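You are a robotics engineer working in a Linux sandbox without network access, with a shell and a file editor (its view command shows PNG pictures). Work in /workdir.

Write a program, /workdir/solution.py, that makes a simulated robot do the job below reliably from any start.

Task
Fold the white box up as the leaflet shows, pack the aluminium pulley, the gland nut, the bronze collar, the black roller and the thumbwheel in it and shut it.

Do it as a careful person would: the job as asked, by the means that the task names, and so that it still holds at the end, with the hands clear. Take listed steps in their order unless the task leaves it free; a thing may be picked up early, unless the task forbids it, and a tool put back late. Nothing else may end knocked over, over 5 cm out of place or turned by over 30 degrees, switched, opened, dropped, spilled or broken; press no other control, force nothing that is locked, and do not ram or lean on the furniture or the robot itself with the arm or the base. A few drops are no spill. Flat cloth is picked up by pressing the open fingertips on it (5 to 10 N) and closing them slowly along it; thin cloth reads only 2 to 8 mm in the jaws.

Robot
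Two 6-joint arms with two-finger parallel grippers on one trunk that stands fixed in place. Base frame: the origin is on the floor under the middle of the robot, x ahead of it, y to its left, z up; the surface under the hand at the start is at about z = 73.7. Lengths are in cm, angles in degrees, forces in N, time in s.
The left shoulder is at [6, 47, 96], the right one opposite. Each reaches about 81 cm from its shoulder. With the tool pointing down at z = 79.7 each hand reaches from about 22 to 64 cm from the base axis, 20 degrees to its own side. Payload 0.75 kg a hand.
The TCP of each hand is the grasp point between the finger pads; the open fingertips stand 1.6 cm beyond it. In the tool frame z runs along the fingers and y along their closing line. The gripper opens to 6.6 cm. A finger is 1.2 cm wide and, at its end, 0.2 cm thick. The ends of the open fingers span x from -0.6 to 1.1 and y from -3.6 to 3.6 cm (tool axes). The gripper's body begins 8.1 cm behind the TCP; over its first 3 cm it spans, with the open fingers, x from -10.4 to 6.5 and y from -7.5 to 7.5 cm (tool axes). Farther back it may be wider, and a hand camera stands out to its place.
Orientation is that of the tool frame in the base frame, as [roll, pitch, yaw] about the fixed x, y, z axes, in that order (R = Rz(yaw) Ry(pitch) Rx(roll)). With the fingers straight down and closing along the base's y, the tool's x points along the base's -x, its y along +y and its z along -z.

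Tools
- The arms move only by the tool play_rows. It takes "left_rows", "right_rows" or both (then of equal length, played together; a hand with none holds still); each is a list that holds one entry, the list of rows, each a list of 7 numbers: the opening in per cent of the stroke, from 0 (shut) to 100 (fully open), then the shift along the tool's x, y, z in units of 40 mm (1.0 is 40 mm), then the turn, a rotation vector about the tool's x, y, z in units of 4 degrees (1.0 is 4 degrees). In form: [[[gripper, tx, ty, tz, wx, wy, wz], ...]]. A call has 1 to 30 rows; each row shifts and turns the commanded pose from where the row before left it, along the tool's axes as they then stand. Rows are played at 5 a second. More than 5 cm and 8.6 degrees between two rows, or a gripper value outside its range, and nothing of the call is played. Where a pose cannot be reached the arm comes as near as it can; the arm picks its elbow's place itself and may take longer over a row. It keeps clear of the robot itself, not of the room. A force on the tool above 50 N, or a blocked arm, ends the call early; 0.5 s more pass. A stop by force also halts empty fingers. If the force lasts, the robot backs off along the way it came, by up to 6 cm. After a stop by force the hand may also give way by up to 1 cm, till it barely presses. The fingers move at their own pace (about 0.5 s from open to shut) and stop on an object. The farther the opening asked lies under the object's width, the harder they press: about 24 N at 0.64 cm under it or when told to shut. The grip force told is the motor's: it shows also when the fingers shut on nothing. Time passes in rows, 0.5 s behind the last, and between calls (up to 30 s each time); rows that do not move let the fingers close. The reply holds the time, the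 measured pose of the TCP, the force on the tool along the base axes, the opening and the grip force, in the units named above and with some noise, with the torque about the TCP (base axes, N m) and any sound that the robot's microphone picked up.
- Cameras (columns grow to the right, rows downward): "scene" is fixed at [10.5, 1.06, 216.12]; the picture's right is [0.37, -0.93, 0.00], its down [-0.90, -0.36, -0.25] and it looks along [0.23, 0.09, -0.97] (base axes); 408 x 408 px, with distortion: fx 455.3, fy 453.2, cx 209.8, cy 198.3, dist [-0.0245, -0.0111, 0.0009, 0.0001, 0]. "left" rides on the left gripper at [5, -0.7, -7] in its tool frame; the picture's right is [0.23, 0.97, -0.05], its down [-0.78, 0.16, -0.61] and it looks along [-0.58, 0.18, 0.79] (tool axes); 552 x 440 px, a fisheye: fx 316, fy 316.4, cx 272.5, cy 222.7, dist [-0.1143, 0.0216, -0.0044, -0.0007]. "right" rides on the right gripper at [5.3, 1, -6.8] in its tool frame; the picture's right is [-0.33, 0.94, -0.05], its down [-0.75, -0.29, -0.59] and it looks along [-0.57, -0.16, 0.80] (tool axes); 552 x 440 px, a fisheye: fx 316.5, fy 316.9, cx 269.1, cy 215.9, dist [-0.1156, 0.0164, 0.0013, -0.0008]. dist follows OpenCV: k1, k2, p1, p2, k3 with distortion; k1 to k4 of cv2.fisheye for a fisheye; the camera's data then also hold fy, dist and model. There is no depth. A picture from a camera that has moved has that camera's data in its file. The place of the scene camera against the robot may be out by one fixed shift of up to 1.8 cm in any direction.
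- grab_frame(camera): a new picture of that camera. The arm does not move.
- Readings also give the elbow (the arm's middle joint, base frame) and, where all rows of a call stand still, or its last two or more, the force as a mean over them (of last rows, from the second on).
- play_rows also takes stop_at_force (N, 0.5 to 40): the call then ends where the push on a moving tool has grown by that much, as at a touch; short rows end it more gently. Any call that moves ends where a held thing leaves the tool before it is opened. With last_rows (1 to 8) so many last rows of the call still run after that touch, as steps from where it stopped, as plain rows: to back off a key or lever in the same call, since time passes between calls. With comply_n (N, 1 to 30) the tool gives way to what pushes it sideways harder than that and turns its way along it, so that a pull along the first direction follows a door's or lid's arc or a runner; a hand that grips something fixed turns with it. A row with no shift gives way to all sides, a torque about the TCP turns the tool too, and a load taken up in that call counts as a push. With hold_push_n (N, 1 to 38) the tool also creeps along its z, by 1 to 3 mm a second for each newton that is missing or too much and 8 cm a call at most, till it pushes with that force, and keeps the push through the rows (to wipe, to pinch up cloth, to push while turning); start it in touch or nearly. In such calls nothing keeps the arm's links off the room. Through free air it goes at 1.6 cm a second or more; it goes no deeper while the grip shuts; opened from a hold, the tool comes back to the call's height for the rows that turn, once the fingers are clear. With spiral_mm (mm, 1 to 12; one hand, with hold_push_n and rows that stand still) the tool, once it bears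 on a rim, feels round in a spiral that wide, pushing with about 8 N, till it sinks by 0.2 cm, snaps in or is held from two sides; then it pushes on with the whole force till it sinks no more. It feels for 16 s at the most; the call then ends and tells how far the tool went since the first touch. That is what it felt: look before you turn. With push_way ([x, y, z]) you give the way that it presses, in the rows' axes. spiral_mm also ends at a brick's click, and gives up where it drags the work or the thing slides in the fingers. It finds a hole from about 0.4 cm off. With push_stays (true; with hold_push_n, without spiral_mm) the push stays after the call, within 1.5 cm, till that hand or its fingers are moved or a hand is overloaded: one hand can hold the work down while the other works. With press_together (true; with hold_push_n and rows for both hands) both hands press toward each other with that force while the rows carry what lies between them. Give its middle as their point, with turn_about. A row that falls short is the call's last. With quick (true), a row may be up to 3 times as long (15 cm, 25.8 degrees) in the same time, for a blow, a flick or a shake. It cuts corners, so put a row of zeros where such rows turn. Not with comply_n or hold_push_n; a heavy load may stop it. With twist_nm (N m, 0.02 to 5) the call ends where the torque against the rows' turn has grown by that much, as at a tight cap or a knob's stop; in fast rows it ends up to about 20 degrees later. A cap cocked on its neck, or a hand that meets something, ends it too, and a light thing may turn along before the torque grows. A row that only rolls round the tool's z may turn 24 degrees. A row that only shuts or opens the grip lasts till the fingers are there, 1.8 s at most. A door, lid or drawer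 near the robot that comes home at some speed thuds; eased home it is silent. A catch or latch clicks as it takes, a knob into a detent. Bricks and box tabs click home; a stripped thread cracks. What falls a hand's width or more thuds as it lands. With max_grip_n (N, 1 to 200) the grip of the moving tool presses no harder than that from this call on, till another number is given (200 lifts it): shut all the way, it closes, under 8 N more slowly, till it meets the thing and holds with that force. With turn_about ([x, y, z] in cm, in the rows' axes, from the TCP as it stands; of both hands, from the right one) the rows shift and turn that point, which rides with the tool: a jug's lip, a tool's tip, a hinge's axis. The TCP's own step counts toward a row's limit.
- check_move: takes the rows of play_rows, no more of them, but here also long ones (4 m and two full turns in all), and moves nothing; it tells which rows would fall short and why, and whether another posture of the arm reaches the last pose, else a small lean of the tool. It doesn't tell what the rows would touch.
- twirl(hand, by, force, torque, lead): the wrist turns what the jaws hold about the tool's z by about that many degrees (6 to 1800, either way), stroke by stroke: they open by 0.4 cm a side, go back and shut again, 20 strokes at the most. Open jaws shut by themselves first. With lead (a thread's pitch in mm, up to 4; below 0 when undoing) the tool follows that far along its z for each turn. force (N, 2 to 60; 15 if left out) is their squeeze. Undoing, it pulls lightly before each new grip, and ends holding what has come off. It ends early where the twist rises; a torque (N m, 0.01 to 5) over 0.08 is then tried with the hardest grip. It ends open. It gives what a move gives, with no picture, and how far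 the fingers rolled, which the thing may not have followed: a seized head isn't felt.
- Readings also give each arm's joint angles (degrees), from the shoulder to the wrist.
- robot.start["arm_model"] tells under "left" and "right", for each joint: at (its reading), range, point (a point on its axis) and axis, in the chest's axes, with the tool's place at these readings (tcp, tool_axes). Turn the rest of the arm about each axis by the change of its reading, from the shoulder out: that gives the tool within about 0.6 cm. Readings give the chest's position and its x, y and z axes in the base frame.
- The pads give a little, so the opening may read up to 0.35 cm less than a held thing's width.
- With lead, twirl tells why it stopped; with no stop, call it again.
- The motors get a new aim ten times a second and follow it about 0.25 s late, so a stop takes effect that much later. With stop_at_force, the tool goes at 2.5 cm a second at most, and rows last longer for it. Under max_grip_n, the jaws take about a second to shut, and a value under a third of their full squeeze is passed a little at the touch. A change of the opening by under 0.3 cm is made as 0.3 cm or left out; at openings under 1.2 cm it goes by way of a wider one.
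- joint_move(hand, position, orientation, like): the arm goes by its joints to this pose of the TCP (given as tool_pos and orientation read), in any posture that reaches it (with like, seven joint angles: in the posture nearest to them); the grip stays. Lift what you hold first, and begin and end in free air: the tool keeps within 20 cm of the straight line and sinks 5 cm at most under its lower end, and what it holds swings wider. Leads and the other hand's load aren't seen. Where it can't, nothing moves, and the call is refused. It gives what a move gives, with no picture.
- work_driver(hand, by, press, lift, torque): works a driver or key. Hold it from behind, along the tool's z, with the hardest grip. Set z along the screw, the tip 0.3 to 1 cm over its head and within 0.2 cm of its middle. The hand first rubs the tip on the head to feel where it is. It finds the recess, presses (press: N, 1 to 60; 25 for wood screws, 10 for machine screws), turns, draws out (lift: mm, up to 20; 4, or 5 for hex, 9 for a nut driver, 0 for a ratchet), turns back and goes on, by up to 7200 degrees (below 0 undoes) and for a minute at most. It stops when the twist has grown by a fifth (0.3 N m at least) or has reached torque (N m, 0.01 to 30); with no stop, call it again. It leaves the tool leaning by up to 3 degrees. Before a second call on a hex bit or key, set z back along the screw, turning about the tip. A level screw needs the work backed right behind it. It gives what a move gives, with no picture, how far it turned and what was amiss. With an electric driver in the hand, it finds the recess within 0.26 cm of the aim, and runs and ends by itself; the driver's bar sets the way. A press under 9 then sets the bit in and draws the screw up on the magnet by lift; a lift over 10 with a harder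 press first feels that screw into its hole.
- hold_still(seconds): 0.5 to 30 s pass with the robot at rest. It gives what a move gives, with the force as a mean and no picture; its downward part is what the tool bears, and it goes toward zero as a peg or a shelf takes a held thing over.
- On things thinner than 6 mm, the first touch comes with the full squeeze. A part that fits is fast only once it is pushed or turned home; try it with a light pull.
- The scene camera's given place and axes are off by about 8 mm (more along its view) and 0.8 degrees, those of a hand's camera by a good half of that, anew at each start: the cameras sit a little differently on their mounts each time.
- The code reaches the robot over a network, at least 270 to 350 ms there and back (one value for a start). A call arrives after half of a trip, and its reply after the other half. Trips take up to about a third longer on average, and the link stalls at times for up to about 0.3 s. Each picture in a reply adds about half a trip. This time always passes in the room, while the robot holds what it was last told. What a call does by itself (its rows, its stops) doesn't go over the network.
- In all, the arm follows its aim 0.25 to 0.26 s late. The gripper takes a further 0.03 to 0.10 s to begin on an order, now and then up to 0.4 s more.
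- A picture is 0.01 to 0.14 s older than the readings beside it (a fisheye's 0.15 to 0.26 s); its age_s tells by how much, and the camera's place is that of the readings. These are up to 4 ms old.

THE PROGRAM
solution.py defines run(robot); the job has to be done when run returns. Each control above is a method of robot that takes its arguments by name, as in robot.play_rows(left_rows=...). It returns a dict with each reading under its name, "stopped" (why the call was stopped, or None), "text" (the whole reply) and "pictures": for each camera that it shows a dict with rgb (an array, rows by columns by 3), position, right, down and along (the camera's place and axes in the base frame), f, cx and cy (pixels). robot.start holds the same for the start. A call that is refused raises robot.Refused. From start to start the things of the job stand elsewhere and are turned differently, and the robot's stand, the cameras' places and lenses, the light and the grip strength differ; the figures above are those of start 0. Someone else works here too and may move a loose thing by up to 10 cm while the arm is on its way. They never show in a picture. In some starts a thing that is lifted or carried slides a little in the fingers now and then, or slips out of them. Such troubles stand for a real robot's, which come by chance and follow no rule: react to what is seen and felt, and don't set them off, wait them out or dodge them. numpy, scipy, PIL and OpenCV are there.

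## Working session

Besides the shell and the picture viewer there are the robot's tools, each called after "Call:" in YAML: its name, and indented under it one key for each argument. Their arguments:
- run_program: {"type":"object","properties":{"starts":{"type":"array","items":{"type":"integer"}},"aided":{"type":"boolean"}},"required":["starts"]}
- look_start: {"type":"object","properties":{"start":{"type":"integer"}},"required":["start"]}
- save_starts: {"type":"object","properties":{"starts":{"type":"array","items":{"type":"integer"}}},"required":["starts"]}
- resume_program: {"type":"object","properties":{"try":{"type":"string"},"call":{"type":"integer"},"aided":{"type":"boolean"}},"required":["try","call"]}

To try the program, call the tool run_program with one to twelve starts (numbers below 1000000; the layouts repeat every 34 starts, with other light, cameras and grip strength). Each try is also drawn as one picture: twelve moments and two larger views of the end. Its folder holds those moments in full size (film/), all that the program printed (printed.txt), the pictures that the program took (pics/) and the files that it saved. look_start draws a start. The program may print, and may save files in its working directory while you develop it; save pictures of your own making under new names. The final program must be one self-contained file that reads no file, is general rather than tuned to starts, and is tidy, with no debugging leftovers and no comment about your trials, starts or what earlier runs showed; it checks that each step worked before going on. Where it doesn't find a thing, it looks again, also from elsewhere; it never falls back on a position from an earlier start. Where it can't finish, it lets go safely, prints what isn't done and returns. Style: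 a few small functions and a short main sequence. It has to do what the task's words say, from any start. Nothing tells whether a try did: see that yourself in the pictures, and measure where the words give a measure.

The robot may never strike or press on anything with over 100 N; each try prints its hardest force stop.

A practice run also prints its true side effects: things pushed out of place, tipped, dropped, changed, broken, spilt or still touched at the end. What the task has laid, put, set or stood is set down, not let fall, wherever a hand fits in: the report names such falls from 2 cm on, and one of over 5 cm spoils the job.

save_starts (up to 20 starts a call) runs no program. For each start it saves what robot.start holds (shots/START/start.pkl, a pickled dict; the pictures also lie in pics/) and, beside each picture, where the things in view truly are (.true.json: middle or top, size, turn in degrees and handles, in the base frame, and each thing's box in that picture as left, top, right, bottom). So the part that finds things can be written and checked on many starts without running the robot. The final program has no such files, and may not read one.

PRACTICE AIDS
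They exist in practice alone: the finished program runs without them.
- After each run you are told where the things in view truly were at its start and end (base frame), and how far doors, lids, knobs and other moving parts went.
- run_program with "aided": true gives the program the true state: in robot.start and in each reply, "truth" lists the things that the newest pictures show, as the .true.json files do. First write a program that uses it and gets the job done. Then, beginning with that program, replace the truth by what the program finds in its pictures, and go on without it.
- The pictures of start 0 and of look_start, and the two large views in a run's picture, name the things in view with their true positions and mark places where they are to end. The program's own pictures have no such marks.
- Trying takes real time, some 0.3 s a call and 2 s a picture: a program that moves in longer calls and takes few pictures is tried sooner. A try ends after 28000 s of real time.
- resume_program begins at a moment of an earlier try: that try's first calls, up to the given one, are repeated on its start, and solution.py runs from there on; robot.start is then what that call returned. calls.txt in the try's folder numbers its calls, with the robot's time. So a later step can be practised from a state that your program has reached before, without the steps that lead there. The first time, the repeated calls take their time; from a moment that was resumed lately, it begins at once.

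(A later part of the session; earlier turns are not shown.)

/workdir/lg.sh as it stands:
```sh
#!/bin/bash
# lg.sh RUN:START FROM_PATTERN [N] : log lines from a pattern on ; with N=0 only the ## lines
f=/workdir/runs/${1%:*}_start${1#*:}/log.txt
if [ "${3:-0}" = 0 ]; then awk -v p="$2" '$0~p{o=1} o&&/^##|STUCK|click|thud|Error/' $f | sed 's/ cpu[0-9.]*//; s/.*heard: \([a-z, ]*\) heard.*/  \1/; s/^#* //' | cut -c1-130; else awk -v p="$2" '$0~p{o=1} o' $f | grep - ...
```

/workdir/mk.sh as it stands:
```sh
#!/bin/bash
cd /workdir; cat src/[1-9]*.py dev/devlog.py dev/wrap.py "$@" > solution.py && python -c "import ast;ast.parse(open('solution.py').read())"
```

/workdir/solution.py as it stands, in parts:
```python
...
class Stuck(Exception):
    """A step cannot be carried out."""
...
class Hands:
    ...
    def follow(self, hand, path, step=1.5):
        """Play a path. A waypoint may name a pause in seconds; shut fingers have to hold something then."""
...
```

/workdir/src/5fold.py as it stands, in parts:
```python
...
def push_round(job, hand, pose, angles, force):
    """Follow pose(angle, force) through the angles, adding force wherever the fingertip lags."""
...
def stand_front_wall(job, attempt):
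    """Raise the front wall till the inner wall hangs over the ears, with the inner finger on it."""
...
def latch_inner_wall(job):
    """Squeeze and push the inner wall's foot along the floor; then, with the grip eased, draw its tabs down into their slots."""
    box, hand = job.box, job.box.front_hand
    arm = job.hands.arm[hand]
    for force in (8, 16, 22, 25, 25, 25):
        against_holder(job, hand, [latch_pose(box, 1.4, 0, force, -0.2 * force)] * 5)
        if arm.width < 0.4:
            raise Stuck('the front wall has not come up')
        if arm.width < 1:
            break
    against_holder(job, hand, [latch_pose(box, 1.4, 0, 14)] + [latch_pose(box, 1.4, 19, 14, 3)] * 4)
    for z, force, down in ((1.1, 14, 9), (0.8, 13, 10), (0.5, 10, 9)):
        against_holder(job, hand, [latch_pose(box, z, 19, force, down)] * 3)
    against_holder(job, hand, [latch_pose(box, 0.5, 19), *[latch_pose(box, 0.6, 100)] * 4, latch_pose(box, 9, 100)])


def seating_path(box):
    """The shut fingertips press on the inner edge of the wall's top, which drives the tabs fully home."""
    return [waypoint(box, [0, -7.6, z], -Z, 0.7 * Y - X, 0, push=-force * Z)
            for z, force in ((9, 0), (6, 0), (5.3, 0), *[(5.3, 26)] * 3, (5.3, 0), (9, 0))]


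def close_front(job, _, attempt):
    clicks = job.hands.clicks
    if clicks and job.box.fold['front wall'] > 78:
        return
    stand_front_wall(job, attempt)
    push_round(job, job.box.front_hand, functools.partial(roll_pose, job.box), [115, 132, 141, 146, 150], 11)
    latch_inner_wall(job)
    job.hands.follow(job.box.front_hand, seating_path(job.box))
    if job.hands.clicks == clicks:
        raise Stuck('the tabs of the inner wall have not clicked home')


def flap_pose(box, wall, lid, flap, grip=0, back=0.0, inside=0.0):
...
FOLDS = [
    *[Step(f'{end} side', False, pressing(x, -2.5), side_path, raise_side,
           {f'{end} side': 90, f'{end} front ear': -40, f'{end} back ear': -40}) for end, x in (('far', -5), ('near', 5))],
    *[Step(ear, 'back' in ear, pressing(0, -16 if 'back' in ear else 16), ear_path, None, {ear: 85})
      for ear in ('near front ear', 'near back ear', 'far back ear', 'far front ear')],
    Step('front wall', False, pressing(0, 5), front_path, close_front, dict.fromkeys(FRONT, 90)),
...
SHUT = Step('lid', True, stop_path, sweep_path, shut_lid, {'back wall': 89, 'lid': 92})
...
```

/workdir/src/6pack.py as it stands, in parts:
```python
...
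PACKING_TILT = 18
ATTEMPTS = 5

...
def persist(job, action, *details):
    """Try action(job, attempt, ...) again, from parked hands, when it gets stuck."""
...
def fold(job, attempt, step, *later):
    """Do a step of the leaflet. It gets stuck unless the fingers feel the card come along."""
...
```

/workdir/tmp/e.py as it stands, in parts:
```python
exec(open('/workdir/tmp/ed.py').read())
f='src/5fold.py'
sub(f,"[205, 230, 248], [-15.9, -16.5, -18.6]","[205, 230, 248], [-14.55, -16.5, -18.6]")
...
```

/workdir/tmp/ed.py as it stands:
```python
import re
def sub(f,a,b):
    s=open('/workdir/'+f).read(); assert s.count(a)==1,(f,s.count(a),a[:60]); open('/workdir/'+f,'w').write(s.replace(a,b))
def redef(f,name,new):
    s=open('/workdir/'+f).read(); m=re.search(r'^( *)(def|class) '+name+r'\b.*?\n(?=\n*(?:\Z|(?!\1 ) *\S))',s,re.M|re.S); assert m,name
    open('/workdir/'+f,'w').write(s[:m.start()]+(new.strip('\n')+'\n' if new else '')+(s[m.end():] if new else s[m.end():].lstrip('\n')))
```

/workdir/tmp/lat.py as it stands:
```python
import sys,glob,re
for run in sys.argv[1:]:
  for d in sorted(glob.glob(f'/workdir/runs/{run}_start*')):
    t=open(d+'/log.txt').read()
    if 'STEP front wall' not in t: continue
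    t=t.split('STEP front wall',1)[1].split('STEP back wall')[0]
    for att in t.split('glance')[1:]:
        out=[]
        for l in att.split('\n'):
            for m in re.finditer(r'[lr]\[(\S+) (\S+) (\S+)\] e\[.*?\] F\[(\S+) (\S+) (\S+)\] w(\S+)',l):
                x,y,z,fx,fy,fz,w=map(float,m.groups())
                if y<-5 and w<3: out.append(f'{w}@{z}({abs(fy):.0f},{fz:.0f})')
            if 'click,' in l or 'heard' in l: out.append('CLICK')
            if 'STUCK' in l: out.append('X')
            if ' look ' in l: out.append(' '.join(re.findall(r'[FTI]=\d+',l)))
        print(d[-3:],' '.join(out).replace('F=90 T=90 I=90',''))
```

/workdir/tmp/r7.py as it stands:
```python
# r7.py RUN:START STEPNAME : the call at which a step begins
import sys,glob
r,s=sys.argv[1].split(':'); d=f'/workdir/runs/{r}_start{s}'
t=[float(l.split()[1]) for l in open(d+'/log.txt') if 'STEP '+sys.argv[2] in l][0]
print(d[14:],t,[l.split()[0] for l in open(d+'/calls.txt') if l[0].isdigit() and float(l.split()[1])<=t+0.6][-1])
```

```bash
cd /workdir && for s in 168:340:480 169:296:432; do IFS=: read a b c <<< $s; echo == $a; awk -v b=$b -v c=$c 'NR>=b&&NR<=c{k=substr($4,1,1); if(k=="p") printf "%.1f ",$2-t; else printf "%s ",(k=="g"?"G"$1:"j")} {t=$2}' runs/067_start$a/calls.txt; echo; done; python tmp/lat.py 066 064; cat mky.py dev/y11.py
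```

```text
== 168
G340 j j 3.7 j 1.5 G346 j 2.3 1.5 1.5 4.6 1.7 1.7 1.4 1.5 1.4 1.3 5.5 2.6 4.1 1.1 1.0 1.1 1.9 1.8 1.7 2.1 3.3 4.1 1.1 1.0 1.1 1.0 1.1 1.3 1.0 1.9 1.2 1.1 1.0 2.3 2.3 2.0 2.3 1.7 1.4 1.5 3.4 6.3 1.8 j j j j j 1.6 G397 j j 1.5 G401 j j 3.7 j 1.5 G407 j 2.9 1.6 1.5 1.6 1.9 1.7 1.7 j j j j j 1.6 G422 j j 1.6 G426 j j 3.9 j 1.5 G432 j 2.8 1.7 1.5 1.6 1.9 1.6 1.5 1.5 2.2 2.1 1.7 1.4 1.5 3.2 6.3 j 3.5 j 1.6 G453 j j 1.8 G457 j j 3.4 2.0 3.3 j j 1.5 G466 j j 1.5 G470 j j 3.7 j 1.5 G476 j 2.3 1.6 1.3 
== 169
j 3.7 j 1.6 G300 j 2.3 1.5 1.5 4.7 1.7 1.7 1.5 1.6 1.4 1.4 5.5 2.6 4.3 1.2 1.1 1.1 1.2 1.2 1.3 1.3 1.9 1.4 1.1 1.0 2.3 2.3 2.0 1.9 1.9 1.9 2.5 1.6 1.5 1.5 3.3 6.4 1.8 j j j j j 1.7 G345 j j 1.4 G349 j j 3.8 j 1.4 G355 j 2.9 1.7 1.5 1.6 2.0 1.2 1.1 1.1 2.0 2.3 2.1 1.9 1.8 j j j j j 1.7 G376 j j 1.5 G380 j j 3.7 j 1.5 G386 j 2.9 1.7 1.5 1.7 1.9 1.3 1.3 1.2 2.1 2.1 1.8 1.5 1.6 3.2 6.4 j 3.5 j 1.7 G407 j j 1.9 G411 j j 3.6 2.1 3.3 j j 1.4 G420 j j 1.5 G424 j j 3.7 j 1.5 G430 j 2.4 
146 1.9@1.5(22,-12) 1.5@1.5(19,-11) 0.8@1.4(26,-12) 1.5@1.4(16,-5) 1.4@1.2(10,10) 1.4@0.8(7,13) CLICK 1.4@0.5(3,10) 0.0@9.0(0,-5) 0.0@30.8(3,2) 
147 1.5@1.5(17,-8) 0.8@1.4(21,-10) 1.5@1.3(23,-8) CLICK 1.4@0.9(5,12) 0.0@9.0(2,-6) 0.0@30.5(3,4) 
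148 0.8@1.3(19,-10) 1.5@1.2(20,-5) 1.5@1.1(10,10) CLICK 1.5@0.7(8,10) 1.4@0.3(9,8) 0.0@8.8(0,-7) 0.0@30.8(2,3) 
149 2.1@1.5(21,-11) 1.9@1.6(30,-10) 1.7@1.7(32,-8) 1.5@1.5(12,13) 0.0@8.8(1,-5) X F=50 T=90 I=84
149 0.8@0.8(21,-16) 1.5@0.8(18,-10) 1.4@0.7(7,11) CLICK 0.0@9.0(0,-6) 0.0@30.2(2,3) 
150 0.8@1.3(14,-8) 1.4@1.3(22,-6) CLICK 1.4@1.0(8,13) 1.4@0.6(8,11) 0.0@9.1(1,-5) 0.0@29.1(2,2) 
151 0.8@1.5(16,-5) 1.4@1.4(21,-6) 1.4@1.0(12,8) 1.4@0.5(6,8) CLICK 0.0@9.0(2,-6) 0.0@30.5(2,4) 
152 0.8@1.4(12,-7) 1.4@1.4(21,-4) 1.4@1.2(10,11) CLICK 1.4@0.8(11,11) 1.4@0.5(10,9) 0.0@9.0(1,-6) 0.0@30.3(2,3) 
153 0.8@1.2(16,-8) 1.5@1.1(21,-7) CLICK 1.4@0.6(8,11) 1.4@0.3(2,8) 0.0@9.0(0,-5) 0.0@30.8(2,3) 
154 1.9@1.7(14,-7) 0.8@1.7(26,-8) 1.6@1.6(20,-5) CLICK 1.5@1.3(9,18) 1.5@1.0(6,15) 0.0@9.0(1,-5) 0.0@30.5(2,4) 
155 0.8@1.4(19,-10) 1.4@1.3(20,-7) CLICK 1.4@0.9(14,10) 1.4@0.5(9,8) 0.0@9.1(0,-6) 0.0@30.4(2,2) 
156 0.8@1.5(14,-7) 1.4@1.5(18,-4) 1.4@1.2(9,11) CLICK 1.4@0.7(12,10) 1.3@0.5(10,9) 0.0@9.1(0,-6) 0.0@30.7(1,3) 
157 2.1@1.7(20,-10) 1.9@1.8(36,-10) 1.8@1.7(25,-5) 1.7@1.6(9,16) 0.0@9.0(0,-5) X F=50 T=86 I=88
157 1.3@1.1(19,-12) 0.8@1.1(28,-12) 1.4@1.1(17,-8) 1.3@0.6(5,11) CLICK 0.0@9.0(0,-5) 0.0@30.0(2,2) 
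136 2.2@1.4(23,-12) 2.1@1.6(31,-12) 1.8@1.6(34,-11) 1.5@1.6(13,-5) 1.5@1.3(6,11) X F=90 T=75 I=88
136 1.5@1.1(23,-6) 1.4@1.0(15,8) 1.4@0.6(13,8) 1.4@0.3(12,7) X F=88 T=87 I=86
136 1.5@1.1(19,-8) 1.5@0.9(11,8) 1.5@0.6(8,9) CLICK 1.4@0.3(7,9) 
137 2.0@1.6(25,-12) 1.9@1.7(30,-11) 1.7@1.7(22,-6) X F=56 T=82 I=89
137 1.7@1.3(19,-9) 1.4@1.5(25,-12) 0.9@1.4(31,-11) 1.5@1.4(20,-6) CLICK 1.4@0.9(8,13) 
138 2.1@1.4(20,-6) 1.7@1.6(26,-7) 0.8@1.5(28,-5) 1.6@1.4(12,-5) CLICK 1.5@0.8(8,11) 1.4@0.4(10,8) 
139 2.2@1.4(22,-8) 1.7@1.5(28,-9) 0.8@1.4(30,-6) 1.5@1.4(5,-1) 1.4@1.1(10,8) 1.4@0.8(12,9) 1.4@0.3(4,6) X F=89 T=82 I=90
139 1.5@1.1(23,-8) 1.5@0.7(12,10) CLICK 1.4@0.4(8,7) 
140 0.8@1.3(13,-9) 1.4@1.3(22,-6) CLICK 1.4@0.8(6,10) 1.3@0.4(3,8) 
141 0.8@1.5(14,-7) 1.4@1.3(17,-7) CLICK 1.4@0.9(7,13) 1.4@0.6(5,12) 
142 0.8@1.3(18,-9) 1.4@1.3(22,-4) CLICK 1.4@0.8(11,12) 1.3@0.4(9,10) 
143 0.8@1.4(15,-7) 1.4@1.3(20,-5) CLICK 1.4@0.8(7,12) 1.4@0.5(8,11) 
144 2.1@1.4(24,-12) 1.9@1.5(34,-10) 1.6@1.5(17,-7) 1.6@1.3(16,14) X F=52 T=84 I=90
144 0.9@1.2(16,-4) 1.4@1.2(24,-6) 1.4@0.9(8,11) 1.3@0.3(12,8) X F=90 T=104 I=89
144 0.8@1.1(20,-6) 1.4@1.1(23,-6) 1.4@0.7(13,10) CLICK 1.4@0.4(8,9) 
145 2.0@1.7(18,-8) 1.8@1.8(31,-8) 1.6@1.8(18,-4) X F=55 T=118 I=58
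145 0.8@1.2(19,-12) 1.2@1.1(5,1) X F=90 T=90 I=84
145 CLICK 1.4@1.1(18,-10) 1.4@0.9(9,14) 1.4@0.5(3,12) 
159 0.8@1.5(13,-8) 1.6@1.5(18,-7) 1.5@1.2(16,8) CLICK 1.6@0.7(6,8) 1.5@0.4(6,7) 
164 1.9@1.4(22,-11) 1.7@1.5(25,-11) 1.2@1.4(26,-12) 0.8@1.4(29,-11) 1.6@1.4(11,-3) 1.5@1.2(8,10) 1.5@0.8(6,10) 1.4@0.3(2,8) X F=90 T=85 I=88
164 0.8@1.1(19,-6) 1.6@1.2(16,-7) 1.6@0.9(6,9) 1.6@0.7(12,9) 1.5@0.3(9,7) X F=90 T=84 I=88
164 0.8@1.2(19,-6) 1.6@1.2(18,-5) 1.6@1.0(6,10) 1.6@0.7(7,10) CLICK 1.5@0.4(10,8) 
# mky.py EXPERIMENT_FILE STEP RUN:START... : dev build that goes on from the program's own state before a step (no truth needed)
import sys,pickle,base64,zlib,subprocess,numpy as np
D=[]
for s in sys.argv[3:]:
    d='/workdir/runs/%s_start%s'%tuple(s.split(':')); t=[float(l.split()[1]) for l in open(d+'/log.txt') if 'STEP '+sys.argv[2] in l][0]
    f=open(d+'/looks.pkl','rb'); first=l=pickle.load(f)
    while float(l['t'])<=t: last=l; l=pickle.load(f)
    for c in first['camera'].values(): c['clear']=c['clear'].astype(np.uint8)
    D.append(dict(state=last['state'],camera=first['camera']))
blob=base64.b85encode(zlib.compress(pickle.dumps(D)))
open('/workdir/tmp/blob.py','w').write(f'''
import base64, zlib
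SAVED = pickle.loads(zlib.decompress(base64.b85decode({blob!r})))
def revive(o):
    if isinstance(o, dict):
        d = {{k: revive(v) for k, v in o.items() if k != '__class__'}}
        if '__class__' in o: c = globals()[o['__class__']]; x = c.__new__(c); x.__dict__.update(d); return x
        return d
    return type(o)(revive(v) for v in o) if isinstance(o, (list, tuple)) else o
def restore(robot):
    job = Job(robot)
    l = min(revive(SAVED), key=lambda l: sum(np.abs(np.subtract(c.mount.focal + c.mount.centre, job.camera[h].mount.focal + job.camera[h].mount.centre)).sum() for h, c in l['camera'].items()))
    job.__dict__.update(l['state'])
    for h, c in l['camera'].items():
        a = job.hands.arm[h]; a.offset, a.tilt, a.shift = c.arm.offset, c.arm.tilt, c.arm.shift; a.goal = a.pose(); c.arm = a; c.clear = c.clear.astype(np.float32)
    job.camera = l['camera']; DEV['H'] = job.hands; DEV['box'] = job.box
    return job
def run(robot):
    try: experiment(restore(robot))
    except Exception: log('## CRASH', traceback.format_exc()); print(traceback.format_exc()[-120:])
    log('###', clock(), 'END')
''')
subprocess.run(['/workdir/mk.sh','tmp/blob.py',sys.argv[1]])
def experiment(job):
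    persist(job, fold, *(FOLDS + [SHUT])[6:])
```

```bash
cd /workdir && cp solution.py bak/solution_067.py && cat > tmp/e1.py <<'E'
from ed import *
redef('src/5fold.py','close_front','''
def close_front(job, _, attempt):
    hands, hand = job.hands, job.box.front_hand
    if not hands.clicks or job.box.fold['front wall'] < 78:
        hands.clicks = 0
        stand_front_wall(job, attempt)
        push_round(job, hand, functools.partial(roll_pose, job.box), [115, 132, 141, 146, 150], 11)
        latch_inner_wall(job)
    hands.follow(hand, seating_path(job.box))
    if not hands.clicks:
        raise Stuck('the tabs of the inner wall have not clicked home')
''')
sub('src/6pack.py','ATTEMPTS = 5','ATTEMPTS = 7')
E
cd tmp && python e1.py; cd ..; diff -r bak/src_067 src; grep -n 'attempt' src/*.py | grep -v 'def \|if attempt'
cat > dev/y12.py <<'E'
def experiment(job):
    real = G['latch_inner_wall']
    def once(job):
        real(job); G['latch_inner_wall'] = real
        raise Stuck('injected')
    G['latch_inner_wall'] = once
    persist(job, fold, *(FOLDS + [SHUT])[6:])
E
python tmp/r7.py 066:147 'front wall'; python tmp/r7.py 066:149 'front wall'; python tmp/r7.py 066:157 'front wall'
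```

```text
diff -r bak/src_067/5fold.py src/5fold.py
268,275c268,275
<     clicks = job.hands.clicks
<     if clicks and job.box.fold['front wall'] > 78:
<         return
<     stand_front_wall(job, attempt)
<     push_round(job, job.box.front_hand, functools.partial(roll_pose, job.box), [115, 132, 141, 146, 150], 11)
<     latch_inner_wall(job)
<     job.hands.follow(job.box.front_hand, seating_path(job.box))
<     if job.hands.clicks == clicks:
---
>     hands, hand = job.hands, job.box.front_hand
>     if not hands.clicks or job.box.fold['front wall'] < 78:
>         hands.clicks = 0
>         stand_front_wall(job, attempt)
>         push_round(job, hand, functools.partial(roll_pose, job.box), [115, 132, 141, 146, 150], 11)
>         latch_inner_wall(job)
>     hands.follow(hand, seating_path(job.box))
>     if not hands.clicks:
diff -r bak/src_067/6pack.py src/6pack.py
6c6
< ATTEMPTS = 5
---
> ATTEMPTS = 7
src/4job.py:85:        taken, arms = self.survey_views(2 * attempt), self.hands.arm.values()
src/5fold.py:143:        lift_edge(job, arc, 18 + 2.5 * attempt, 42)
src/5fold.py:235:        lift_edge(job, top, 20 + attempt, 50)
src/5fold.py:271:        stand_front_wall(job, attempt)
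src/5fold.py:308:        lift_edge(job, arc, 13 + 2 * attempt, 60)
src/5fold.py:376:# work(job, name, attempt), or just follows the path, while the other one has followed hold(box, hand). The folds then
src/6pack.py:107:    """Try action(job, attempt, ...) again, from parked hands, when it gets stuck."""
src/6pack.py:108:    for attempt in range(ATTEMPTS):
src/6pack.py:110:            return action(job, attempt, *details)
src/6pack.py:132:        set_aside(job, attempt, name, Area(job.box.points()))
src/6pack.py:151:    let_go_inside = attempt and name in job.parts and job.box.holds(job.parts[name])
src/6pack.py:155:            put_in_box(job, attempt, name, spot)
src/6pack.py:169:    make_room(job, attempt, [plan_of(s) for s in (step, *later)])
src/6pack.py:174:        step.work(job, step.name, attempt)
066_start147 595.0 291
066_start149 628.0 307
066_start157 575.0 285
```

```bash
cd /workdir && cat > tmp/e1.py <<'E'
from ed import *
sub('src/6pack.py','step.work(job, step.name, attempt)','step.work(job, step.name, min(attempt, HARDEST_ATTEMPT))')
sub('src/6pack.py','ATTEMPTS = 7\n','# Each new attempt at a fold presses a little harder, up to the hardest one.\nATTEMPTS, HARDEST_ATTEMPT = 7, 4\n')
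E
cd tmp && python e1.py; cd ..; python mky.py dev/y12.py 'front wall' 066:147 066:149 066:157; wc solution.py
```

```text
  1680  10862 122661 solution.py
```

Call:
resume_program:
  try: "066_start147"
  call: 291
  aided: true

```text
start 147: the program ran to its end; ended at 728 s after 69 calls; force stops 0; side effects: none; picture: runs/068_start147/film.png
truly, at the start (base frame, cm): white box middle [44.0, 2.5, 73.7], turned 0.0 degrees; aluminium pulley middle [47.5, 42.4, 74.5], turned 138.0 degrees; white box inside top [44.0, 2.7, 73.9], turned 0.0 degrees; gland nut middle [54.0, 37.8, 74.5], turned -105.0 degrees; bronze collar middle [40.6, -35.8, 74.6], turned -86.0 degrees; black roller middle [67.3, -23.8, 74.5], turned -90.0 degrees; thumbwheel middle [28.8, -24.9, 74.4], turned 105.0 degrees; white box left back ear middle [31.2, 13.1, 73.7], turned to 0.0 degrees (shut 90.0, open 0.0); white box left side middle [31.2, 2.4, 73.7], turned to 0.0 degrees (shut 90.0, open 0.0); white box left front ear middle [31.3, -8.3, 73.7], turned to -0.0 degrees (shut 90.0, open 0.0); white box left lid wing middle [32.2, 23.7, 73.7], turned to 0.0 degrees (shut 90.0, open 0.0); white box back wall middle [43.9, 13.3, 73.7], turned to -0.0 degrees (shut 90.0, open 0.0); white box lid middle [43.8, 23.5, 73.7], turned to 0.0 degrees (shut 90.0, open 0.0); white box front wall middle [44.0, -8.2, 73.7], turned to -0.0 degrees (shut 90.0, open 0.0); white box wall top middle [44.1, -11.1, 73.7], turned to -0.0 degrees (shut 90.0, open 0.0); white box inner wall middle [44.1, -13.9, 73.7], turned to -0.0 degrees (shut 90.0, open 0.0)
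truly, at the end (base frame, cm): white box middle [34.2, -0.6, 73.7], turned -1.0 degrees; aluminium pulley middle [47.5, 42.4, 74.5], turned 138.0 degrees; white box inside top [34.2, -0.4, 73.9], turned -1.0 degrees; gland nut middle [61.5, 44.2, 74.5], turned -127.0 degrees; bronze collar middle [40.6, -35.8, 74.6], turned -86.0 degrees; black roller middle [67.3, -23.8, 74.5], turned -90.0 degrees; thumbwheel middle [33.5, -40.3, 74.4], turned -15.0 degrees; white box lid flap middle [34.5, 30.1, 73.7], turned to 0.0 degrees (shut 90.0, open 0.0); white box left lid wing middle [22.8, 20.8, 73.7], turned to 0.1 degrees (shut 90.0, open 0.0); white box lid middle [34.4, 20.3, 73.7], turned to -0.0 degrees (shut 90.0, open 0.0); white box right lid wing middle [46.1, 20.5, 73.7], turned to 0.2 degrees (shut 90.0, open 0.0); white box wall top middle [34.2, -8.5, 78.8], turned to 90.1 degrees (shut 90.0, open 0.0)
truly, parts that move: white box left back ear turns from 90 (shut) to 0 (open) degrees: 0 at the start, -76 to 158.5 on the way, 84.6 at the end; white box left side turns from 90 (shut) to 0 (open) degrees: 0 at the start, 0 to 160.6 on the way, 90 at the end; white box left front ear turns from 90 (shut) to 0 (open) degrees: -0 at the start, -76 to 160.6 on the way, 89.6 at the end; white box left lid wing turns from 90 (shut) to 0 (open) degrees: 0 at the start, 0 to 0.1 on the way, 0.1 at the end; white box back wall turns from 90 (shut) to 0 (open) degrees: -0 at the start, -3.6 to 0.6 on the way, -0 at the end; white box lid turns from 90 (shut) to 0 (open) degrees: 0 at the start, 0 to 3.4 on the way, -0 at the end; white box front wall turns from 90 (shut) to 0 (open) degrees: -0 at the start, -1.8 to 90.6 on the way, 89.4 at the end; white box wall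 top turns from 90 (shut) to 0 (open) degrees: -0 at the start, -0.2 to 97.2 on the way, 90.1 at the end
```

Call:
resume_program:
  try: "066_start157"
  call: 285
  aided: true

```text
start 157: the program ran to its end; ended at 766 s after 99 calls; force stops 0; side effects: none; picture: runs/069_start157/film.png
truly, at the start (base frame, cm): white box middle [48.3, -3.2, 74.0], turned 3.0 degrees; aluminium pulley middle [47.0, -43.4, 74.7], turned -100.0 degrees; white box inside top [48.3, -3.1, 74.1], turned 3.0 degrees; gland nut middle [57.5, 41.1, 74.7], turned -35.0 degrees; bronze collar middle [65.6, 23.6, 74.8], turned -36.0 degrees; black roller middle [39.5, -35.5, 74.7], turned -171.0 degrees; thumbwheel middle [58.2, -42.9, 74.7], turned 22.0 degrees; white box left back ear middle [35.1, 6.8, 74.0], turned to 0.0 degrees (shut 90.0, open 0.0); white box left side middle [35.6, -3.9, 74.0], turned to 0.0 degrees (shut 90.0, open 0.0); white box left lid wing middle [35.6, 17.4, 74.0], turned to 0.0 degrees (shut 90.0, open 0.0); white box inner wall middle [49.2, -19.7, 74.0], turned to -0.0 degrees (shut 90.0, open 0.0); white box back wall middle [47.8, 7.5, 74.0], turned to -0.0 degrees (shut 90.0, open 0.0); white box wall top middle [49.0, -16.8, 74.0], turned to -0.0 degrees (shut 90.0, open 0.0); white box left front ear middle [36.2, -14.6, 74.0], turned to -0.0 degrees (shut 90.0, open 0.0); white box front wall middle [48.9, -14.0, 74.0], turned to -0.0 degrees (shut 90.0, open 0.0); white box lid middle [47.3, 17.7, 74.0], turned to 0.0 degrees (shut 90.0, open 0.0)
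truly, at the end (base frame, cm): white box middle [38.0, -4.0, 74.0], turned 0.0 degrees; aluminium pulley middle [47.0, -43.4, 74.7], turned -100.0 degrees; white box inside top [38.0, -3.8, 74.1], turned 0.0 degrees; gland nut middle [57.5, 41.1, 74.7], turned -35.0 degrees; bronze collar middle [66.6, 37.5, 74.8], turned -24.0 degrees; black roller middle [50.0, -34.6, 74.7], turned -144.0 degrees; thumbwheel middle [58.2, -42.9, 74.7], turned 22.0 degrees; white box lid flap middle [38.1, 26.7, 74.0], turned to 0.0 degrees (shut 90.0, open 0.0); white box left lid wing middle [26.4, 17.3, 74.0], turned to 0.0 degrees (shut 90.0, open 0.0); white box lid middle [38.0, 17.0, 74.0], turned to -0.0 degrees (shut 90.0, open 0.0); white box wall top middle [38.0, -11.8, 79.1], turned to 89.8 degrees (shut 90.0, open 0.0); white box front wall middle [38.0, -12.2, 76.6], turned to 89.4 degrees (shut 90.0, open 0.0); white box inner wall middle [38.0, -11.4, 76.6], turned to 89.4 degrees (shut 90.0, open 0.0)
truly, parts that move: white box left back ear turns from 90 (shut) to 0 (open) degrees: 0 at the start, -78.9 to 159.8 on the way, 85.3 at the end; white box left side turns from 90 (shut) to 0 (open) degrees: 0 at the start, -0.7 to 161.3 on the way, 90 at the end; white box left lid wing turns from 90 (shut) to 0 (open) degrees: 0 at the start, 0 to 0 on the way, 0 at the end; white box inner wall turns from 90 (shut) to 0 (open) degrees: -0 at the start, -0 to 109.7 on the way, 89.4 at the end; white box back wall turns from 90 (shut) to 0 (open) degrees: -0 at the start, -1.3 to 1.5 on the way, 0 at the end; white box wall top turns from 90 (shut) to 0 (open) degrees: -0 at the start, -0.3 to 98.1 on the way, 89.8 at the end; white box left front ear turns from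 90 (shut) to 0 (open) degrees: -0 at the start, -78.9 to 162.6 on the way, 89.6 at the end; white box front wall turns from 90 (shut) to 0 (open) degrees: -0 at the start, -1.1 to 90.6 on the way, 89.4 at the end
```

```bash
cd /workdir && python tmp/lat.py 068 069; ./lg.sh 068:147 STEP 0; ./lg.sh 069:157 STEP 0; ./lg.sh 069:157 glance 75 | tail -55
```

```text
147 1.7@1.5(18,-8) 0.8@1.4(20,-9) 1.5@1.4(23,-7) CLICK 1.4@0.8(8,11) X F=89 T=90 I=84
147 0.0@9.0(1,-6) 0.0@30.5(2,4) 
157 2.1@1.7(15,-10) 2.0@1.7(27,-10) 1.8@1.8(22,-4) 1.8@1.6(16,13) X F=53 T=86 I=88
157 1.6@1.3(20,-10) 1.2@1.4(22,-11) 0.8@1.3(28,-12) 1.4@1.2(20,-6) 1.4@0.8(6,14) 1.3@0.6(9,10) CLICK 0.0@9.0(0,-5) 0.0@30.0(2,2) 
595 STEP front wall
606 glance p3 box[35.8 -1.3 0.3] F=0/0 T=0/-0 I=0/0 
 click, click
  STUCK injected
687 look p5 box[35.1 -0.5 -0.1] F=89/90 T=90/81 I=84/98 
699 glance p6 box[35.0 -0.7 -0.1] F=89/90 T=90/81 I=84/98 
728 look p8 box[35.0 -0.7 -0.3] F=90/89 T=90/90 I=90/89 
728 END
575 STEP front wall
586 glance p3 box[37.9 -3.1 1.6] F=0/0 T=0/-0 I=0/0 
  STUCK injected
676 look p5 box[37.9 -3.3 1.6] F=53/52 T=86/56 I=88/49 
682 part roller[40 -35] 
682 move black roller right [40 -35 75] [50 -34 75] tilt 18
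708 glance p7 box[37.9 -3.2 2.1] F=53/52 T=86/56 I=88/49 
 click, click
766 look p9 box[37.9 -3.6 0.8] F=90/89 T=90/90 I=90/89 
766 END
626 r[-0.1 -8.5 4.7] e[-0.07 0.12 -0.20] F[-5 -4 15] w3.7 T=37
628 r[-0.1 -8.4 4.2] e[-0.06 0.05 -0.38] F[-1 -1 16] w3.7 T=61
629 r[-0.1 -8.5 3.6] e[-0.07 -0.14 -0.47] F[-3 4 13] w3.8 I=46 T=88 Rs=89
631 r[0.2 -8.1 3.0] e[0.22 -0.29 0.16] F[-6 -5 11] w3.6 I=49 T=98 Rs=90
632 r[0.4 -8.0 2.0] e[0.41 -0.40 -0.01] F[-5 -4 8] w3.6 I=59
633 r[0.4 -7.9 1.8] e[0.43 -0.32 0.28] F[-5 -4 10] w3.6
634 r[0.5 -7.8 1.5] e[0.49 -0.12 0.47] F[-5 -2 12] w3.6
636 r[0.5 -7.3 1.7] e[0.45 0.49 0.26] F[5 15 -10] w2.1 I=64 T=96 F=89
638 I=67 T=94
641 I=70 T=92
642 l[0.1 4.5 0.5] e[0.06 -0.08 0.01] F[-2 -8 26] w3.3 r[0.5 -7.4 1.7] e[0.49 0.37 0.33] F[3 27 -10] w2.0 I=72 T=90 B=1
644 I=75 T=88
646 I=77 T=87
649 r[0.5 -7.5 1.8] e[0.48 0.31 0.40] F[8 22 -4] w1.8 I=81 T=85
650 r[0.5 -7.5 1.6] e[0.48 0.27 0.47] F[4 16 13] w1.8 I=82 T=84 B=0
652 I=84 T=82
653 I=85
656 r[0.2 -8.0 8.9] e[0.21 -0.17 -0.07] F[0 -0 -5] w6.5 I=50 T=56 Lfe=87 F=52 Rfe=87
   STUCK injected
658 r[-1.3 -9.4 17.8] e[-0.13 -0.03 -0.69] F[-0 1 -4] w6.5 Ls=90
660 r[-10.7 -40.2 30.0] e[0.39 0.19 0.18] F[6 2 3] w6.5
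661 l[-0.9 8.9 8.8] e[0.01 -0.29 -0.31] F[6 -6 -6] w3.3 I=49 Rw=0
663 l[-8.2 47.4 29.9] e[0.33 -0.22 0.12] F[6 -2 3] w3.3
## 676 look p5 box[37.9 -3.3 1.6] F=53/52 T=86/56 I=88/49 cpu2.1
680 r[-3.0 -30.6 18.6] e[0.09 -0.17 0.37] F[-3 -3 0] w6.5
## 682 part roller[40 -35] cpu0.1
## 682 move black roller right [40 -35 75] [50 -34 75] tilt 18
684 r[1.5 -31.8 9.9] e[0.45 -0.03 0.54] F[2 -0 4] w6.5
686 r[0.9 -31.9 0.5] e[-0.15 -0.18 0.18] F[2 -0 2] w6.5
688 r[0.9 -31.8 0.4] e[-0.14 -0.06 0.08] F[0 -1 4] w4.0
693 r[11.4 -30.9 0.5] e[-0.07 0.02 0.11] F[-4 -0 5] w4.0
697 r[11.7 -30.9 9.4] e[0.30 0.04 0.00] F[-1 -0 -5] w5.1
699 r[-10.7 -40.2 30.0] e[0.34 0.18 0.20] F[6 3 4] w5.1
701 l[-0.0 4.7 10.8] e[-0.05 0.10 0.49] F[-6 7 2] w6.6
704 l[0.0 4.7 0.4] e[0.01 0.04 -0.01] F[-7 8 29] w3.3
## 708 glance p7 box[37.9 -3.2 2.1] F=53/52 T=86/56 I=88/49 cpu0.1
711 r[0.1 -16.0 11.0] e[0.06 0.27 -0.16] F[8 6 -2] w6.6
714 r[0.2 -8.7 4.2] e[0.22 -0.18 0.10] F[-7 -5 3] w6.6 I=50 T=57 Lfe=88 F=62 Rfe=88
715 r[0.1 -6.9 5.3] e[0.06 0.03 0.22] F[-1 -2 -8] w6.6 T=56 F=70
717 r[0.1 -5.7 5.6] e[0.13 0.01 0.18] F[-8 -9 5] w6.6 Lfe=90 F=89 Rfe=90
718 r[0.1 -6.8 4.6] e[0.13 0.09 0.09] F[-1 -1 5] w3.6 F=90
720 r[0.2 -8.0 3.1] e[0.23 -0.22 0.20] F[-6 -4 12] w3.6 I=88 T=59 Lfe=89 F=86 Rfe=89
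722 r[0.3 -8.5 1.7] e[0.30 -0.87 -0.32] F[-4 -4 7] w3.6 I=87 T=80 Lfe=90 F=89 Rfe=90
723 r[0.3 -8.3 1.3] e[0.35 -0.70 -0.21] F[-6 -6 4] w3.6 I=86
724 r[0.3 -8.2 1.0] e[0.36 -0.59 -0.04] F[-6 -7 4] w3.6 T=81
726 r[0.2 -7.6 1.3] e[0.17 0.24 -0.14] F[8 20 -10] w1.6 I=95 T=75 B=1
728 r[0.2 -7.8 1.4] e[0.23 0.05 0.01] F[5 22 -11] w1.2 I=105 T=70 F=90 B=2
730 r[0.2 -8.0 1.3] e[0.22 -0.15 -0.06] F[7 28 -12] w0.8 I=110 B=1
732 r[0.2 -8.2 1.2] e[0.24 -0.40 -0.16] F[6 20 -6] w1.4 I=108 T=72 B=0
734 I=106 T=75
736 r[0.3 -8.2 0.8] e[0.30 -0.35 0.01] F[-4 6 14] w1.4 I=102 T=79
737 r[0.3 -8.1 0.6] e[0.32 -0.32 0.09] F[0 9 10] w1.3 I=100 T=80  heard: click, click heard=click, click
740 l[0.1 4.5 0.4] e[0.02 -0.12 -0.00] F[-1 3 27] w3.3 r[0.4 -8.0 9.1] e[0.42 -0.14 0.12] F[0 0 -5] w6.6 I=99
746 r[0.1 -7.7 9.0] e[0.13 -0.07 0.02] F[0 -0 -5] w0.0 I=89 T=90 F=89
748 r[-11.0 -40.1 30.0] e[0.35 0.18 0.20] F[6 2 2] w0.0
```

```bash
cd /workdir && cat > tmp/e1.py <<'E'
from ed import *
sub('src/5fold.py','for force in (8, 16, 22, 25, 25, 25):','for force in [8, 16, 22] + [25] * 11:')
E
cd tmp && python e1.py; cd ..; python mky.py dev/y11.py 'front wall' 066:149 066:157 064:137 064:144 064:145; wc solution.py
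```

```text
  1675  10849 148240 solution.py
```

Call:
resume_program:
  try: "066_start157"
  call: 285
  aided: true

```text
start 157: the program ran to its end; ended at 787 s after 107 calls; force stops 0; side effects: none; picture: runs/070_start157/film.png
truly, at the start (base frame, cm): white box middle [48.3, -3.2, 74.0], turned 3.0 degrees; aluminium pulley middle [47.0, -43.4, 74.7], turned -100.0 degrees; white box inside top [48.3, -3.1, 74.1], turned 3.0 degrees; gland nut middle [57.5, 41.1, 74.7], turned -35.0 degrees; bronze collar middle [65.6, 23.6, 74.8], turned -36.0 degrees; black roller middle [39.5, -35.5, 74.7], turned -171.0 degrees; thumbwheel middle [58.2, -42.9, 74.7], turned 22.0 degrees; white box left back ear middle [35.1, 6.8, 74.0], turned to 0.0 degrees (shut 90.0, open 0.0); white box left side middle [35.6, -3.9, 74.0], turned to 0.0 degrees (shut 90.0, open 0.0); white box left lid wing middle [35.6, 17.4, 74.0], turned to 0.0 degrees (shut 90.0, open 0.0); white box inner wall middle [49.2, -19.7, 74.0], turned to -0.0 degrees (shut 90.0, open 0.0); white box back wall middle [47.8, 7.5, 74.0], turned to -0.0 degrees (shut 90.0, open 0.0); white box wall top middle [49.0, -16.8, 74.0], turned to -0.0 degrees (shut 90.0, open 0.0); white box left front ear middle [36.2, -14.6, 74.0], turned to -0.0 degrees (shut 90.0, open 0.0); white box front wall middle [48.9, -14.0, 74.0], turned to -0.0 degrees (shut 90.0, open 0.0); white box lid middle [47.3, 17.7, 74.0], turned to 0.0 degrees (shut 90.0, open 0.0)
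truly, at the end (base frame, cm): white box middle [37.8, -4.0, 74.0], turned -1.0 degrees; aluminium pulley middle [47.0, -43.4, 74.7], turned -100.0 degrees; white box inside top [37.8, -3.8, 74.1], turned -1.0 degrees; gland nut middle [57.5, 41.1, 74.7], turned -35.0 degrees; bronze collar middle [66.6, 37.5, 74.8], turned -24.0 degrees; black roller middle [49.9, -34.7, 74.7], turned -144.0 degrees; thumbwheel middle [58.2, -42.9, 74.7], turned 22.0 degrees; white box lid flap middle [38.2, 26.7, 74.0], turned to 0.0 degrees (shut 90.0, open 0.0); white box left lid wing middle [26.4, 17.4, 74.0], turned to 0.0 degrees (shut 90.0, open 0.0); white box lid middle [38.1, 16.9, 74.0], turned to -0.4 degrees (shut 90.0, open 0.0); white box wall top middle [37.7, -11.9, 79.1], turned to 87.3 degrees (shut 90.0, open 0.0); white box front wall middle [37.6, -12.2, 76.6], turned to 89.5 degrees (shut 90.0, open 0.0); white box inner wall middle [37.7, -11.5, 76.6], turned to 91.9 degrees (shut 90.0, open 0.0)
truly, parts that move: white box left back ear turns from 90 (shut) to 0 (open) degrees: 0 at the start, 0 to 85.4 on the way, 85.3 at the end; white box left side turns from 90 (shut) to 0 (open) degrees: 0 at the start, 0 to 92 on the way, 91.5 at the end; white box left lid wing turns from 90 (shut) to 0 (open) degrees: 0 at the start, 0 to 0 on the way, 0 at the end; white box inner wall turns from 90 (shut) to 0 (open) degrees: -0 at the start, -0 to 111.8 on the way, 91.9 at the end; white box back wall turns from 90 (shut) to 0 (open) degrees: -0 at the start, -0 to 2 on the way, 0.3 at the end; white box wall top turns from 90 (shut) to 0 (open) degrees: -0 at the start, -0.3 to 98.2 on the way, 87.3 at the end; white box left front ear turns from 90 (shut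) to 0 (open) degrees: -0 at the start, -0 to 92.5 on the way, 89.6 at the end; white box front wall turns from 90 (shut) to 0 (open) degrees: -0 at the start, -0 to 90.6 on the way, 89.5 at the end
```

Call:
resume_program:
  try: "066_start149"
  call: 307
  aided: true

```text
start 149: the program ran to its end; ended at 743 s after 59 calls; force stops 0; side effects: none; picture: runs/071_start149/film.png
truly, at the start (base frame, cm): white box middle [44.9, -10.0, 73.6], turned 39.0 degrees; aluminium pulley middle [37.9, -31.2, 74.4], turned -178.0 degrees; white box inside top [44.8, -9.9, 73.8], turned 39.0 degrees; gland nut middle [52.5, 29.3, 74.4], turned 178.0 degrees; bronze collar middle [45.8, 37.3, 74.5], turned 93.0 degrees; black roller middle [72.0, -25.5, 74.4], turned -6.0 degrees; thumbwheel middle [66.5, -38.7, 74.3], turned -38.0 degrees; white box lid middle [31.8, 6.3, 73.6], turned to 0.0 degrees (shut 90.0, open 0.0); white box right lid wing middle [40.8, 13.8, 73.6], turned to 0.0 degrees (shut 90.0, open 0.0); white box back wall middle [38.2, -1.7, 73.6], turned to -0.0 degrees (shut 90.0, open 0.0); white box lid flap middle [25.8, 13.9, 73.6], turned to 0.0 degrees (shut 90.0, open 0.0); white box left front ear middle [41.7, -26.4, 73.6], turned to -0.0 degrees (shut 90.0, open 0.0); white box right back ear middle [48.2, 6.2, 73.6], turned to 0.0 degrees (shut 90.0, open 0.0); white box left lid wing middle [22.5, -0.7, 73.6], turned to 0.0 degrees (shut 90.0, open 0.0); white box wall top middle [53.4, -20.7, 73.6], turned to -0.0 degrees (shut 90.0, open 0.0); white box inner wall middle [55.1, -22.9, 73.6], turned to -0.0 degrees (shut 90.0, open 0.0)
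truly, at the end (base frame, cm): white box middle [36.5, -4.4, 73.6], turned 8.0 degrees; aluminium pulley middle [40.2, -44.5, 74.4], turned 85.0 degrees; white box inside top [36.5, -4.2, 73.8], turned 8.0 degrees; gland nut middle [60.5, 34.1, 74.4], turned -174.0 degrees; bronze collar middle [45.8, 37.3, 74.5], turned 93.0 degrees; black roller middle [72.0, -25.5, 74.4], turned -6.0 degrees; thumbwheel middle [66.5, -38.7, 74.3], turned -38.0 degrees; white box lid flap middle [32.4, 26.0, 73.6], turned to 0.0 degrees (shut 90.0, open 0.0); white box lid middle [33.7, 16.4, 73.6], turned to -0.0 degrees (shut 90.0, open 0.0); white box wall top middle [37.6, -12.1, 78.7], turned to 90.4 degrees (shut 90.0, open 0.0); white box left lid wing middle [22.1, 15.1, 73.6], turned to 0.1 degrees (shut 90.0, open 0.0); white box front wall middle [37.6, -12.5, 76.2], turned to 89.4 degrees (shut 90.0, open 0.0); white box right lid wing middle [45.3, 18.3, 73.6], turned to 0.1 degrees (shut 90.0, open 0.0); white box inner wall middle [37.5, -11.8, 76.2], turned to 88.8 degrees (shut 90.0, open 0.0)
truly, parts that move: white box lid turns from 90 (shut) to 0 (open) degrees: 0 at the start, 0 to 2.8 on the way, -0 at the end; white box right lid wing turns from 90 (shut) to 0 (open) degrees: 0 at the start, 0 to 0.1 on the way, 0.1 at the end; white box back wall turns from 90 (shut) to 0 (open) degrees: -0 at the start, -3.3 to 0.7 on the way, -0 at the end; white box lid flap turns from 90 (shut) to 0 (open) degrees: 0 at the start, 0 to 0 on the way, 0 at the end; white box left front ear turns from 90 (shut) to 0 (open) degrees: -0 at the start, -78.9 to 161.2 on the way, 89.6 at the end; white box right back ear turns from 90 (shut) to 0 (open) degrees: 0 at the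 start, -76.2 to 161.8 on the way, 85.2 at the end; white box left lid wing turns from 90 (shut) to 0 (open) degrees: 0 at the start, 0 to 0.1 on the way, 0.1 at the end; white box wall top turns from 90 (shut) to 0 (open) degrees: -0 at the start, -0.2 to 98.2 on the way, 90.4 at the end
```

Call:
resume_program:
  try: "064_start145"
  call: 318
  aided: true

```text
start 145: the program ran to its end; ended at 788 s after 64 calls; force stops 0; side effects: none; picture: runs/072_start145/film.png
truly, at the start (base frame, cm): white box middle [40.4, -12.7, 73.2], turned 38.0 degrees; aluminium pulley middle [34.2, -41.2, 74.0], turned 29.0 degrees; white box inside top [40.3, -12.5, 73.4], turned 38.0 degrees; gland nut middle [26.8, -31.1, 74.0], turned 52.0 degrees; bronze collar middle [46.9, 26.7, 74.1], turned 14.0 degrees; black roller middle [55.9, -37.5, 74.0], turned -174.0 degrees; thumbwheel middle [58.3, 26.7, 73.9], turned -105.0 degrees; white box left front ear middle [37.1, -29.0, 73.2], turned to -0.0 degrees (shut 90.0, open 0.0); white box left side middle [30.4, -20.5, 73.2], turned to 0.0 degrees (shut 90.0, open 0.0); white box front wall middle [47.1, -21.1, 73.2], turned to -0.0 degrees (shut 90.0, open 0.0); white box wall top middle [48.8, -23.3, 73.2], turned to -0.0 degrees (shut 90.0, open 0.0); white box inner wall middle [50.6, -25.6, 73.2], turned to -0.0 degrees (shut 90.0, open 0.0); white box left back ear middle [23.8, -12.2, 73.2], turned to 0.0 degrees (shut 90.0, open 0.0); white box back wall middle [33.7, -4.2, 73.2], turned to -0.0 degrees (shut 90.0, open 0.0); white box lid middle [27.4, 3.8, 73.2], turned to -0.0 degrees (shut 90.0, open 0.0); white box right front ear middle [57.0, -13.2, 73.2], turned to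 -0.0 degrees (shut 90.0, open 0.0)
truly, at the end (base frame, cm): white box middle [35.7, -5.0, 73.2], turned 11.0 degrees; aluminium pulley middle [34.2, -41.2, 74.0], turned 29.0 degrees; white box inside top [35.7, -4.9, 73.4], turned 11.0 degrees; gland nut middle [27.4, -46.0, 74.0], turned 3.0 degrees; bronze collar middle [57.4, 38.0, 74.1], turned 31.0 degrees; black roller middle [55.9, -37.5, 74.0], turned -174.0 degrees; thumbwheel middle [58.3, 26.7, 73.9], turned -105.0 degrees; white box lid flap middle [29.9, 25.1, 73.2], turned to 0.0 degrees (shut 90.0, open 0.0); white box wall top middle [37.2, -12.7, 78.3], turned to 91.0 degrees (shut 90.0, open 0.0); white box lid middle [31.8, 15.5, 73.2], turned to 0.0 degrees (shut 90.0, open 0.0); white box right lid wing middle [43.2, 18.0, 73.2], turned to 0.1 degrees (shut 90.0, open 0.0); white box front wall middle [37.3, -13.1, 75.8], turned to 89.4 degrees (shut 90.0, open 0.0); white box inner wall middle [37.2, -12.4, 75.8], turned to 88.2 degrees (shut 90.0, open 0.0)
truly, parts that move: white box left front ear turns from 90 (shut) to 0 (open) degrees: -0 at the start, -78.8 to 161.1 on the way, 89.6 at the end; white box left side turns from 90 (shut) to 0 (open) degrees: 0 at the start, 0 to 161.2 on the way, 90.1 at the end; white box front wall turns from 90 (shut) to 0 (open) degrees: -0 at the start, -2.6 to 90.6 on the way, 89.4 at the end; white box wall top turns from 90 (shut) to 0 (open) degrees: -0 at the start, -0.3 to 98 on the way, 91 at the end; white box inner wall turns from 90 (shut) to 0 (open) degrees: -0 at the start, -0 to 110 on the way, 88.2 at the end; white box left back ear turns from 90 (shut) to 0 (open) degrees: 0 at the start, -78.8 to 159.2 on the way, 85.2 at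 the end; white box back wall turns from 90 (shut) to 0 (open) degrees: -0 at the start, -2.5 to 0.7 on the way, -0 at the end; white box lid turns from 90 (shut) to 0 (open) degrees: -0 at the start, -0 to 2.6 on the way, 0 at the end
```

```bash
cd /workdir && python tmp/lat.py 070 071 072; for k in 070:157 071:149 072:145; do ./lg.sh $k STEP 0; done; ./lg.sh 070:157 '^634' 24
```

```text
157 2.1@1.5(20,-11) 2.0@1.7(34,-10) 1.7@1.7(32,-10) 1.6@1.8(33,-10) 1.2@1.7(12,-5) 1.1@1.5(14,13) 1.4@1.1(6,15) 1.4@0.7(5,13) 0.0@9.2(0,-6) X F=90 T=83 I=88
157 0.8@0.7(20,-17) 1.5@0.8(24,-11) 1.3@0.5(4,11) 0.0@9.2(1,-5) CLICK 0.0@30.0(2,2) 
149 2.0@1.5(21,-10) 1.9@1.6(24,-10) 1.7@1.6(28,-7) 1.6@1.6(32,-8) 1.3@1.6(28,-9) 0.8@1.5(30,-9) 1.4@1.5(14,-4) 1.4@1.4(7,14) CLICK 1.4@1.0(7,14) 1.4@0.6(4,12) 0.0@8.8(0,-5) 0.0@30.3(3,3) 
145 2.0@1.6(20,-2) 1.8@1.7(32,-2) 1.4@1.7(28,-2) 0.8@1.6(23,0) 1.4@1.7(13,0) 1.4@1.4(8,14) 1.4@1.0(7,11) CLICK 1.3@0.6(8,9) 0.0@9.1(1,-6) 0.0@31.0(2,5) 
575 STEP front wall
586 glance p3 box[37.9 -3.1 1.9] F=0/0 T=0/-0 I=0/0 
  STUCK the tabs of the inner wall have not clicked home
700 look p5 box[37.8 -3.4 1.2] F=90/90 T=83/70 I=88/108 
706 part roller[40 -35] 
706 move black roller right [40 -35 75] [50 -34 75] tilt 18
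732 glance p7 box[37.6 -3.2 1.9] F=90/90 T=83/70 I=88/108 
 click, click
787 look p9 box[37.6 -3.7 -0.1] F=90/90 T=90/87 I=90/92 
787 END
628 STEP front wall
639 glance p3 box[36.1 -3.9 9.0] F=0/0 T=0/-0 I=0/0 
 click, click
743 look p5 box[36.1 -4.4 8.1] F=90/89 T=90/90 I=90/89 
743 END
663 STEP front wall
674 glance p3 box[36.0 -4.5 12.7] F=0/0 T=0/0 I=0/0 
 click, click
788 look p5 box[35.9 -5.0 11.2] F=90/89 T=90/91 I=90/88 
788 END
634 r[0.5 -7.8 1.5] e[0.55 -0.09 0.44] F[-5 -3 11] w3.6
636 r[0.5 -7.3 1.5] e[0.50 0.50 0.14] F[11 20 -11] w2.1 I=64 T=96 F=89 Rs=90
638 I=68 T=93
640 I=70 T=91
642 r[0.5 -7.5 1.7] e[0.49 0.36 0.27] F[7 34 -10] w2.0 I=74 T=89 B=1
644 l[0.1 4.4 0.5] e[0.01 -0.19 0.01] F[-2 -6 25] w3.3 I=77 T=87
646 I=82 T=84
648 r[0.5 -7.5 1.7] e[0.47 0.28 0.33] F[8 32 -10] w1.7 I=84 T=82
650 I=86 T=81
652 I=89 T=79
653 r[0.4 -7.6 1.8] e[0.42 0.18 0.37] F[9 33 -10] w1.6 I=91 T=78
655 I=93 T=76
657 I=95 T=75
659 I=97 T=74
661 I=99 T=73
664 r[0.4 -7.8 1.7] e[0.41 -0.01 0.29] F[-0 12 -5] w1.2 I=104 T=71
666 r[0.4 -7.9 1.5] e[0.44 -0.05 0.45] F[-1 14 13] w1.1 I=105 T=70 F=90 B=0
667 l[0.1 4.4 0.4] e[-0.06 -0.31 -0.03] F[-0 -9 22] w3.3 r[0.5 -8.1 1.1] e[0.46 -0.30 0.26] F[-4 6 15] w1.4 I=108
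669 r[0.4 -8.1 0.7] e[0.44 -0.27 0.21] F[-2 5 13] w1.4
672 r[0.3 -8.1 9.1] e[0.34 -0.25 0.09] F[2 -0 -4] w6.6
678 r[0.0 -7.6 9.2] e[0.04 0.02 0.16] F[0 0 -6] w0.0
   STUCK the tabs of the inner wall have not clicked home
681 r[-1.4 -9.0 18.0] e[-0.06 -0.04 -0.69] F[0 1 -4] w6.6
683 r[-10.8 -40.1 30.1] e[0.37 0.15 0.22] F[5 3 4] w6.6
```

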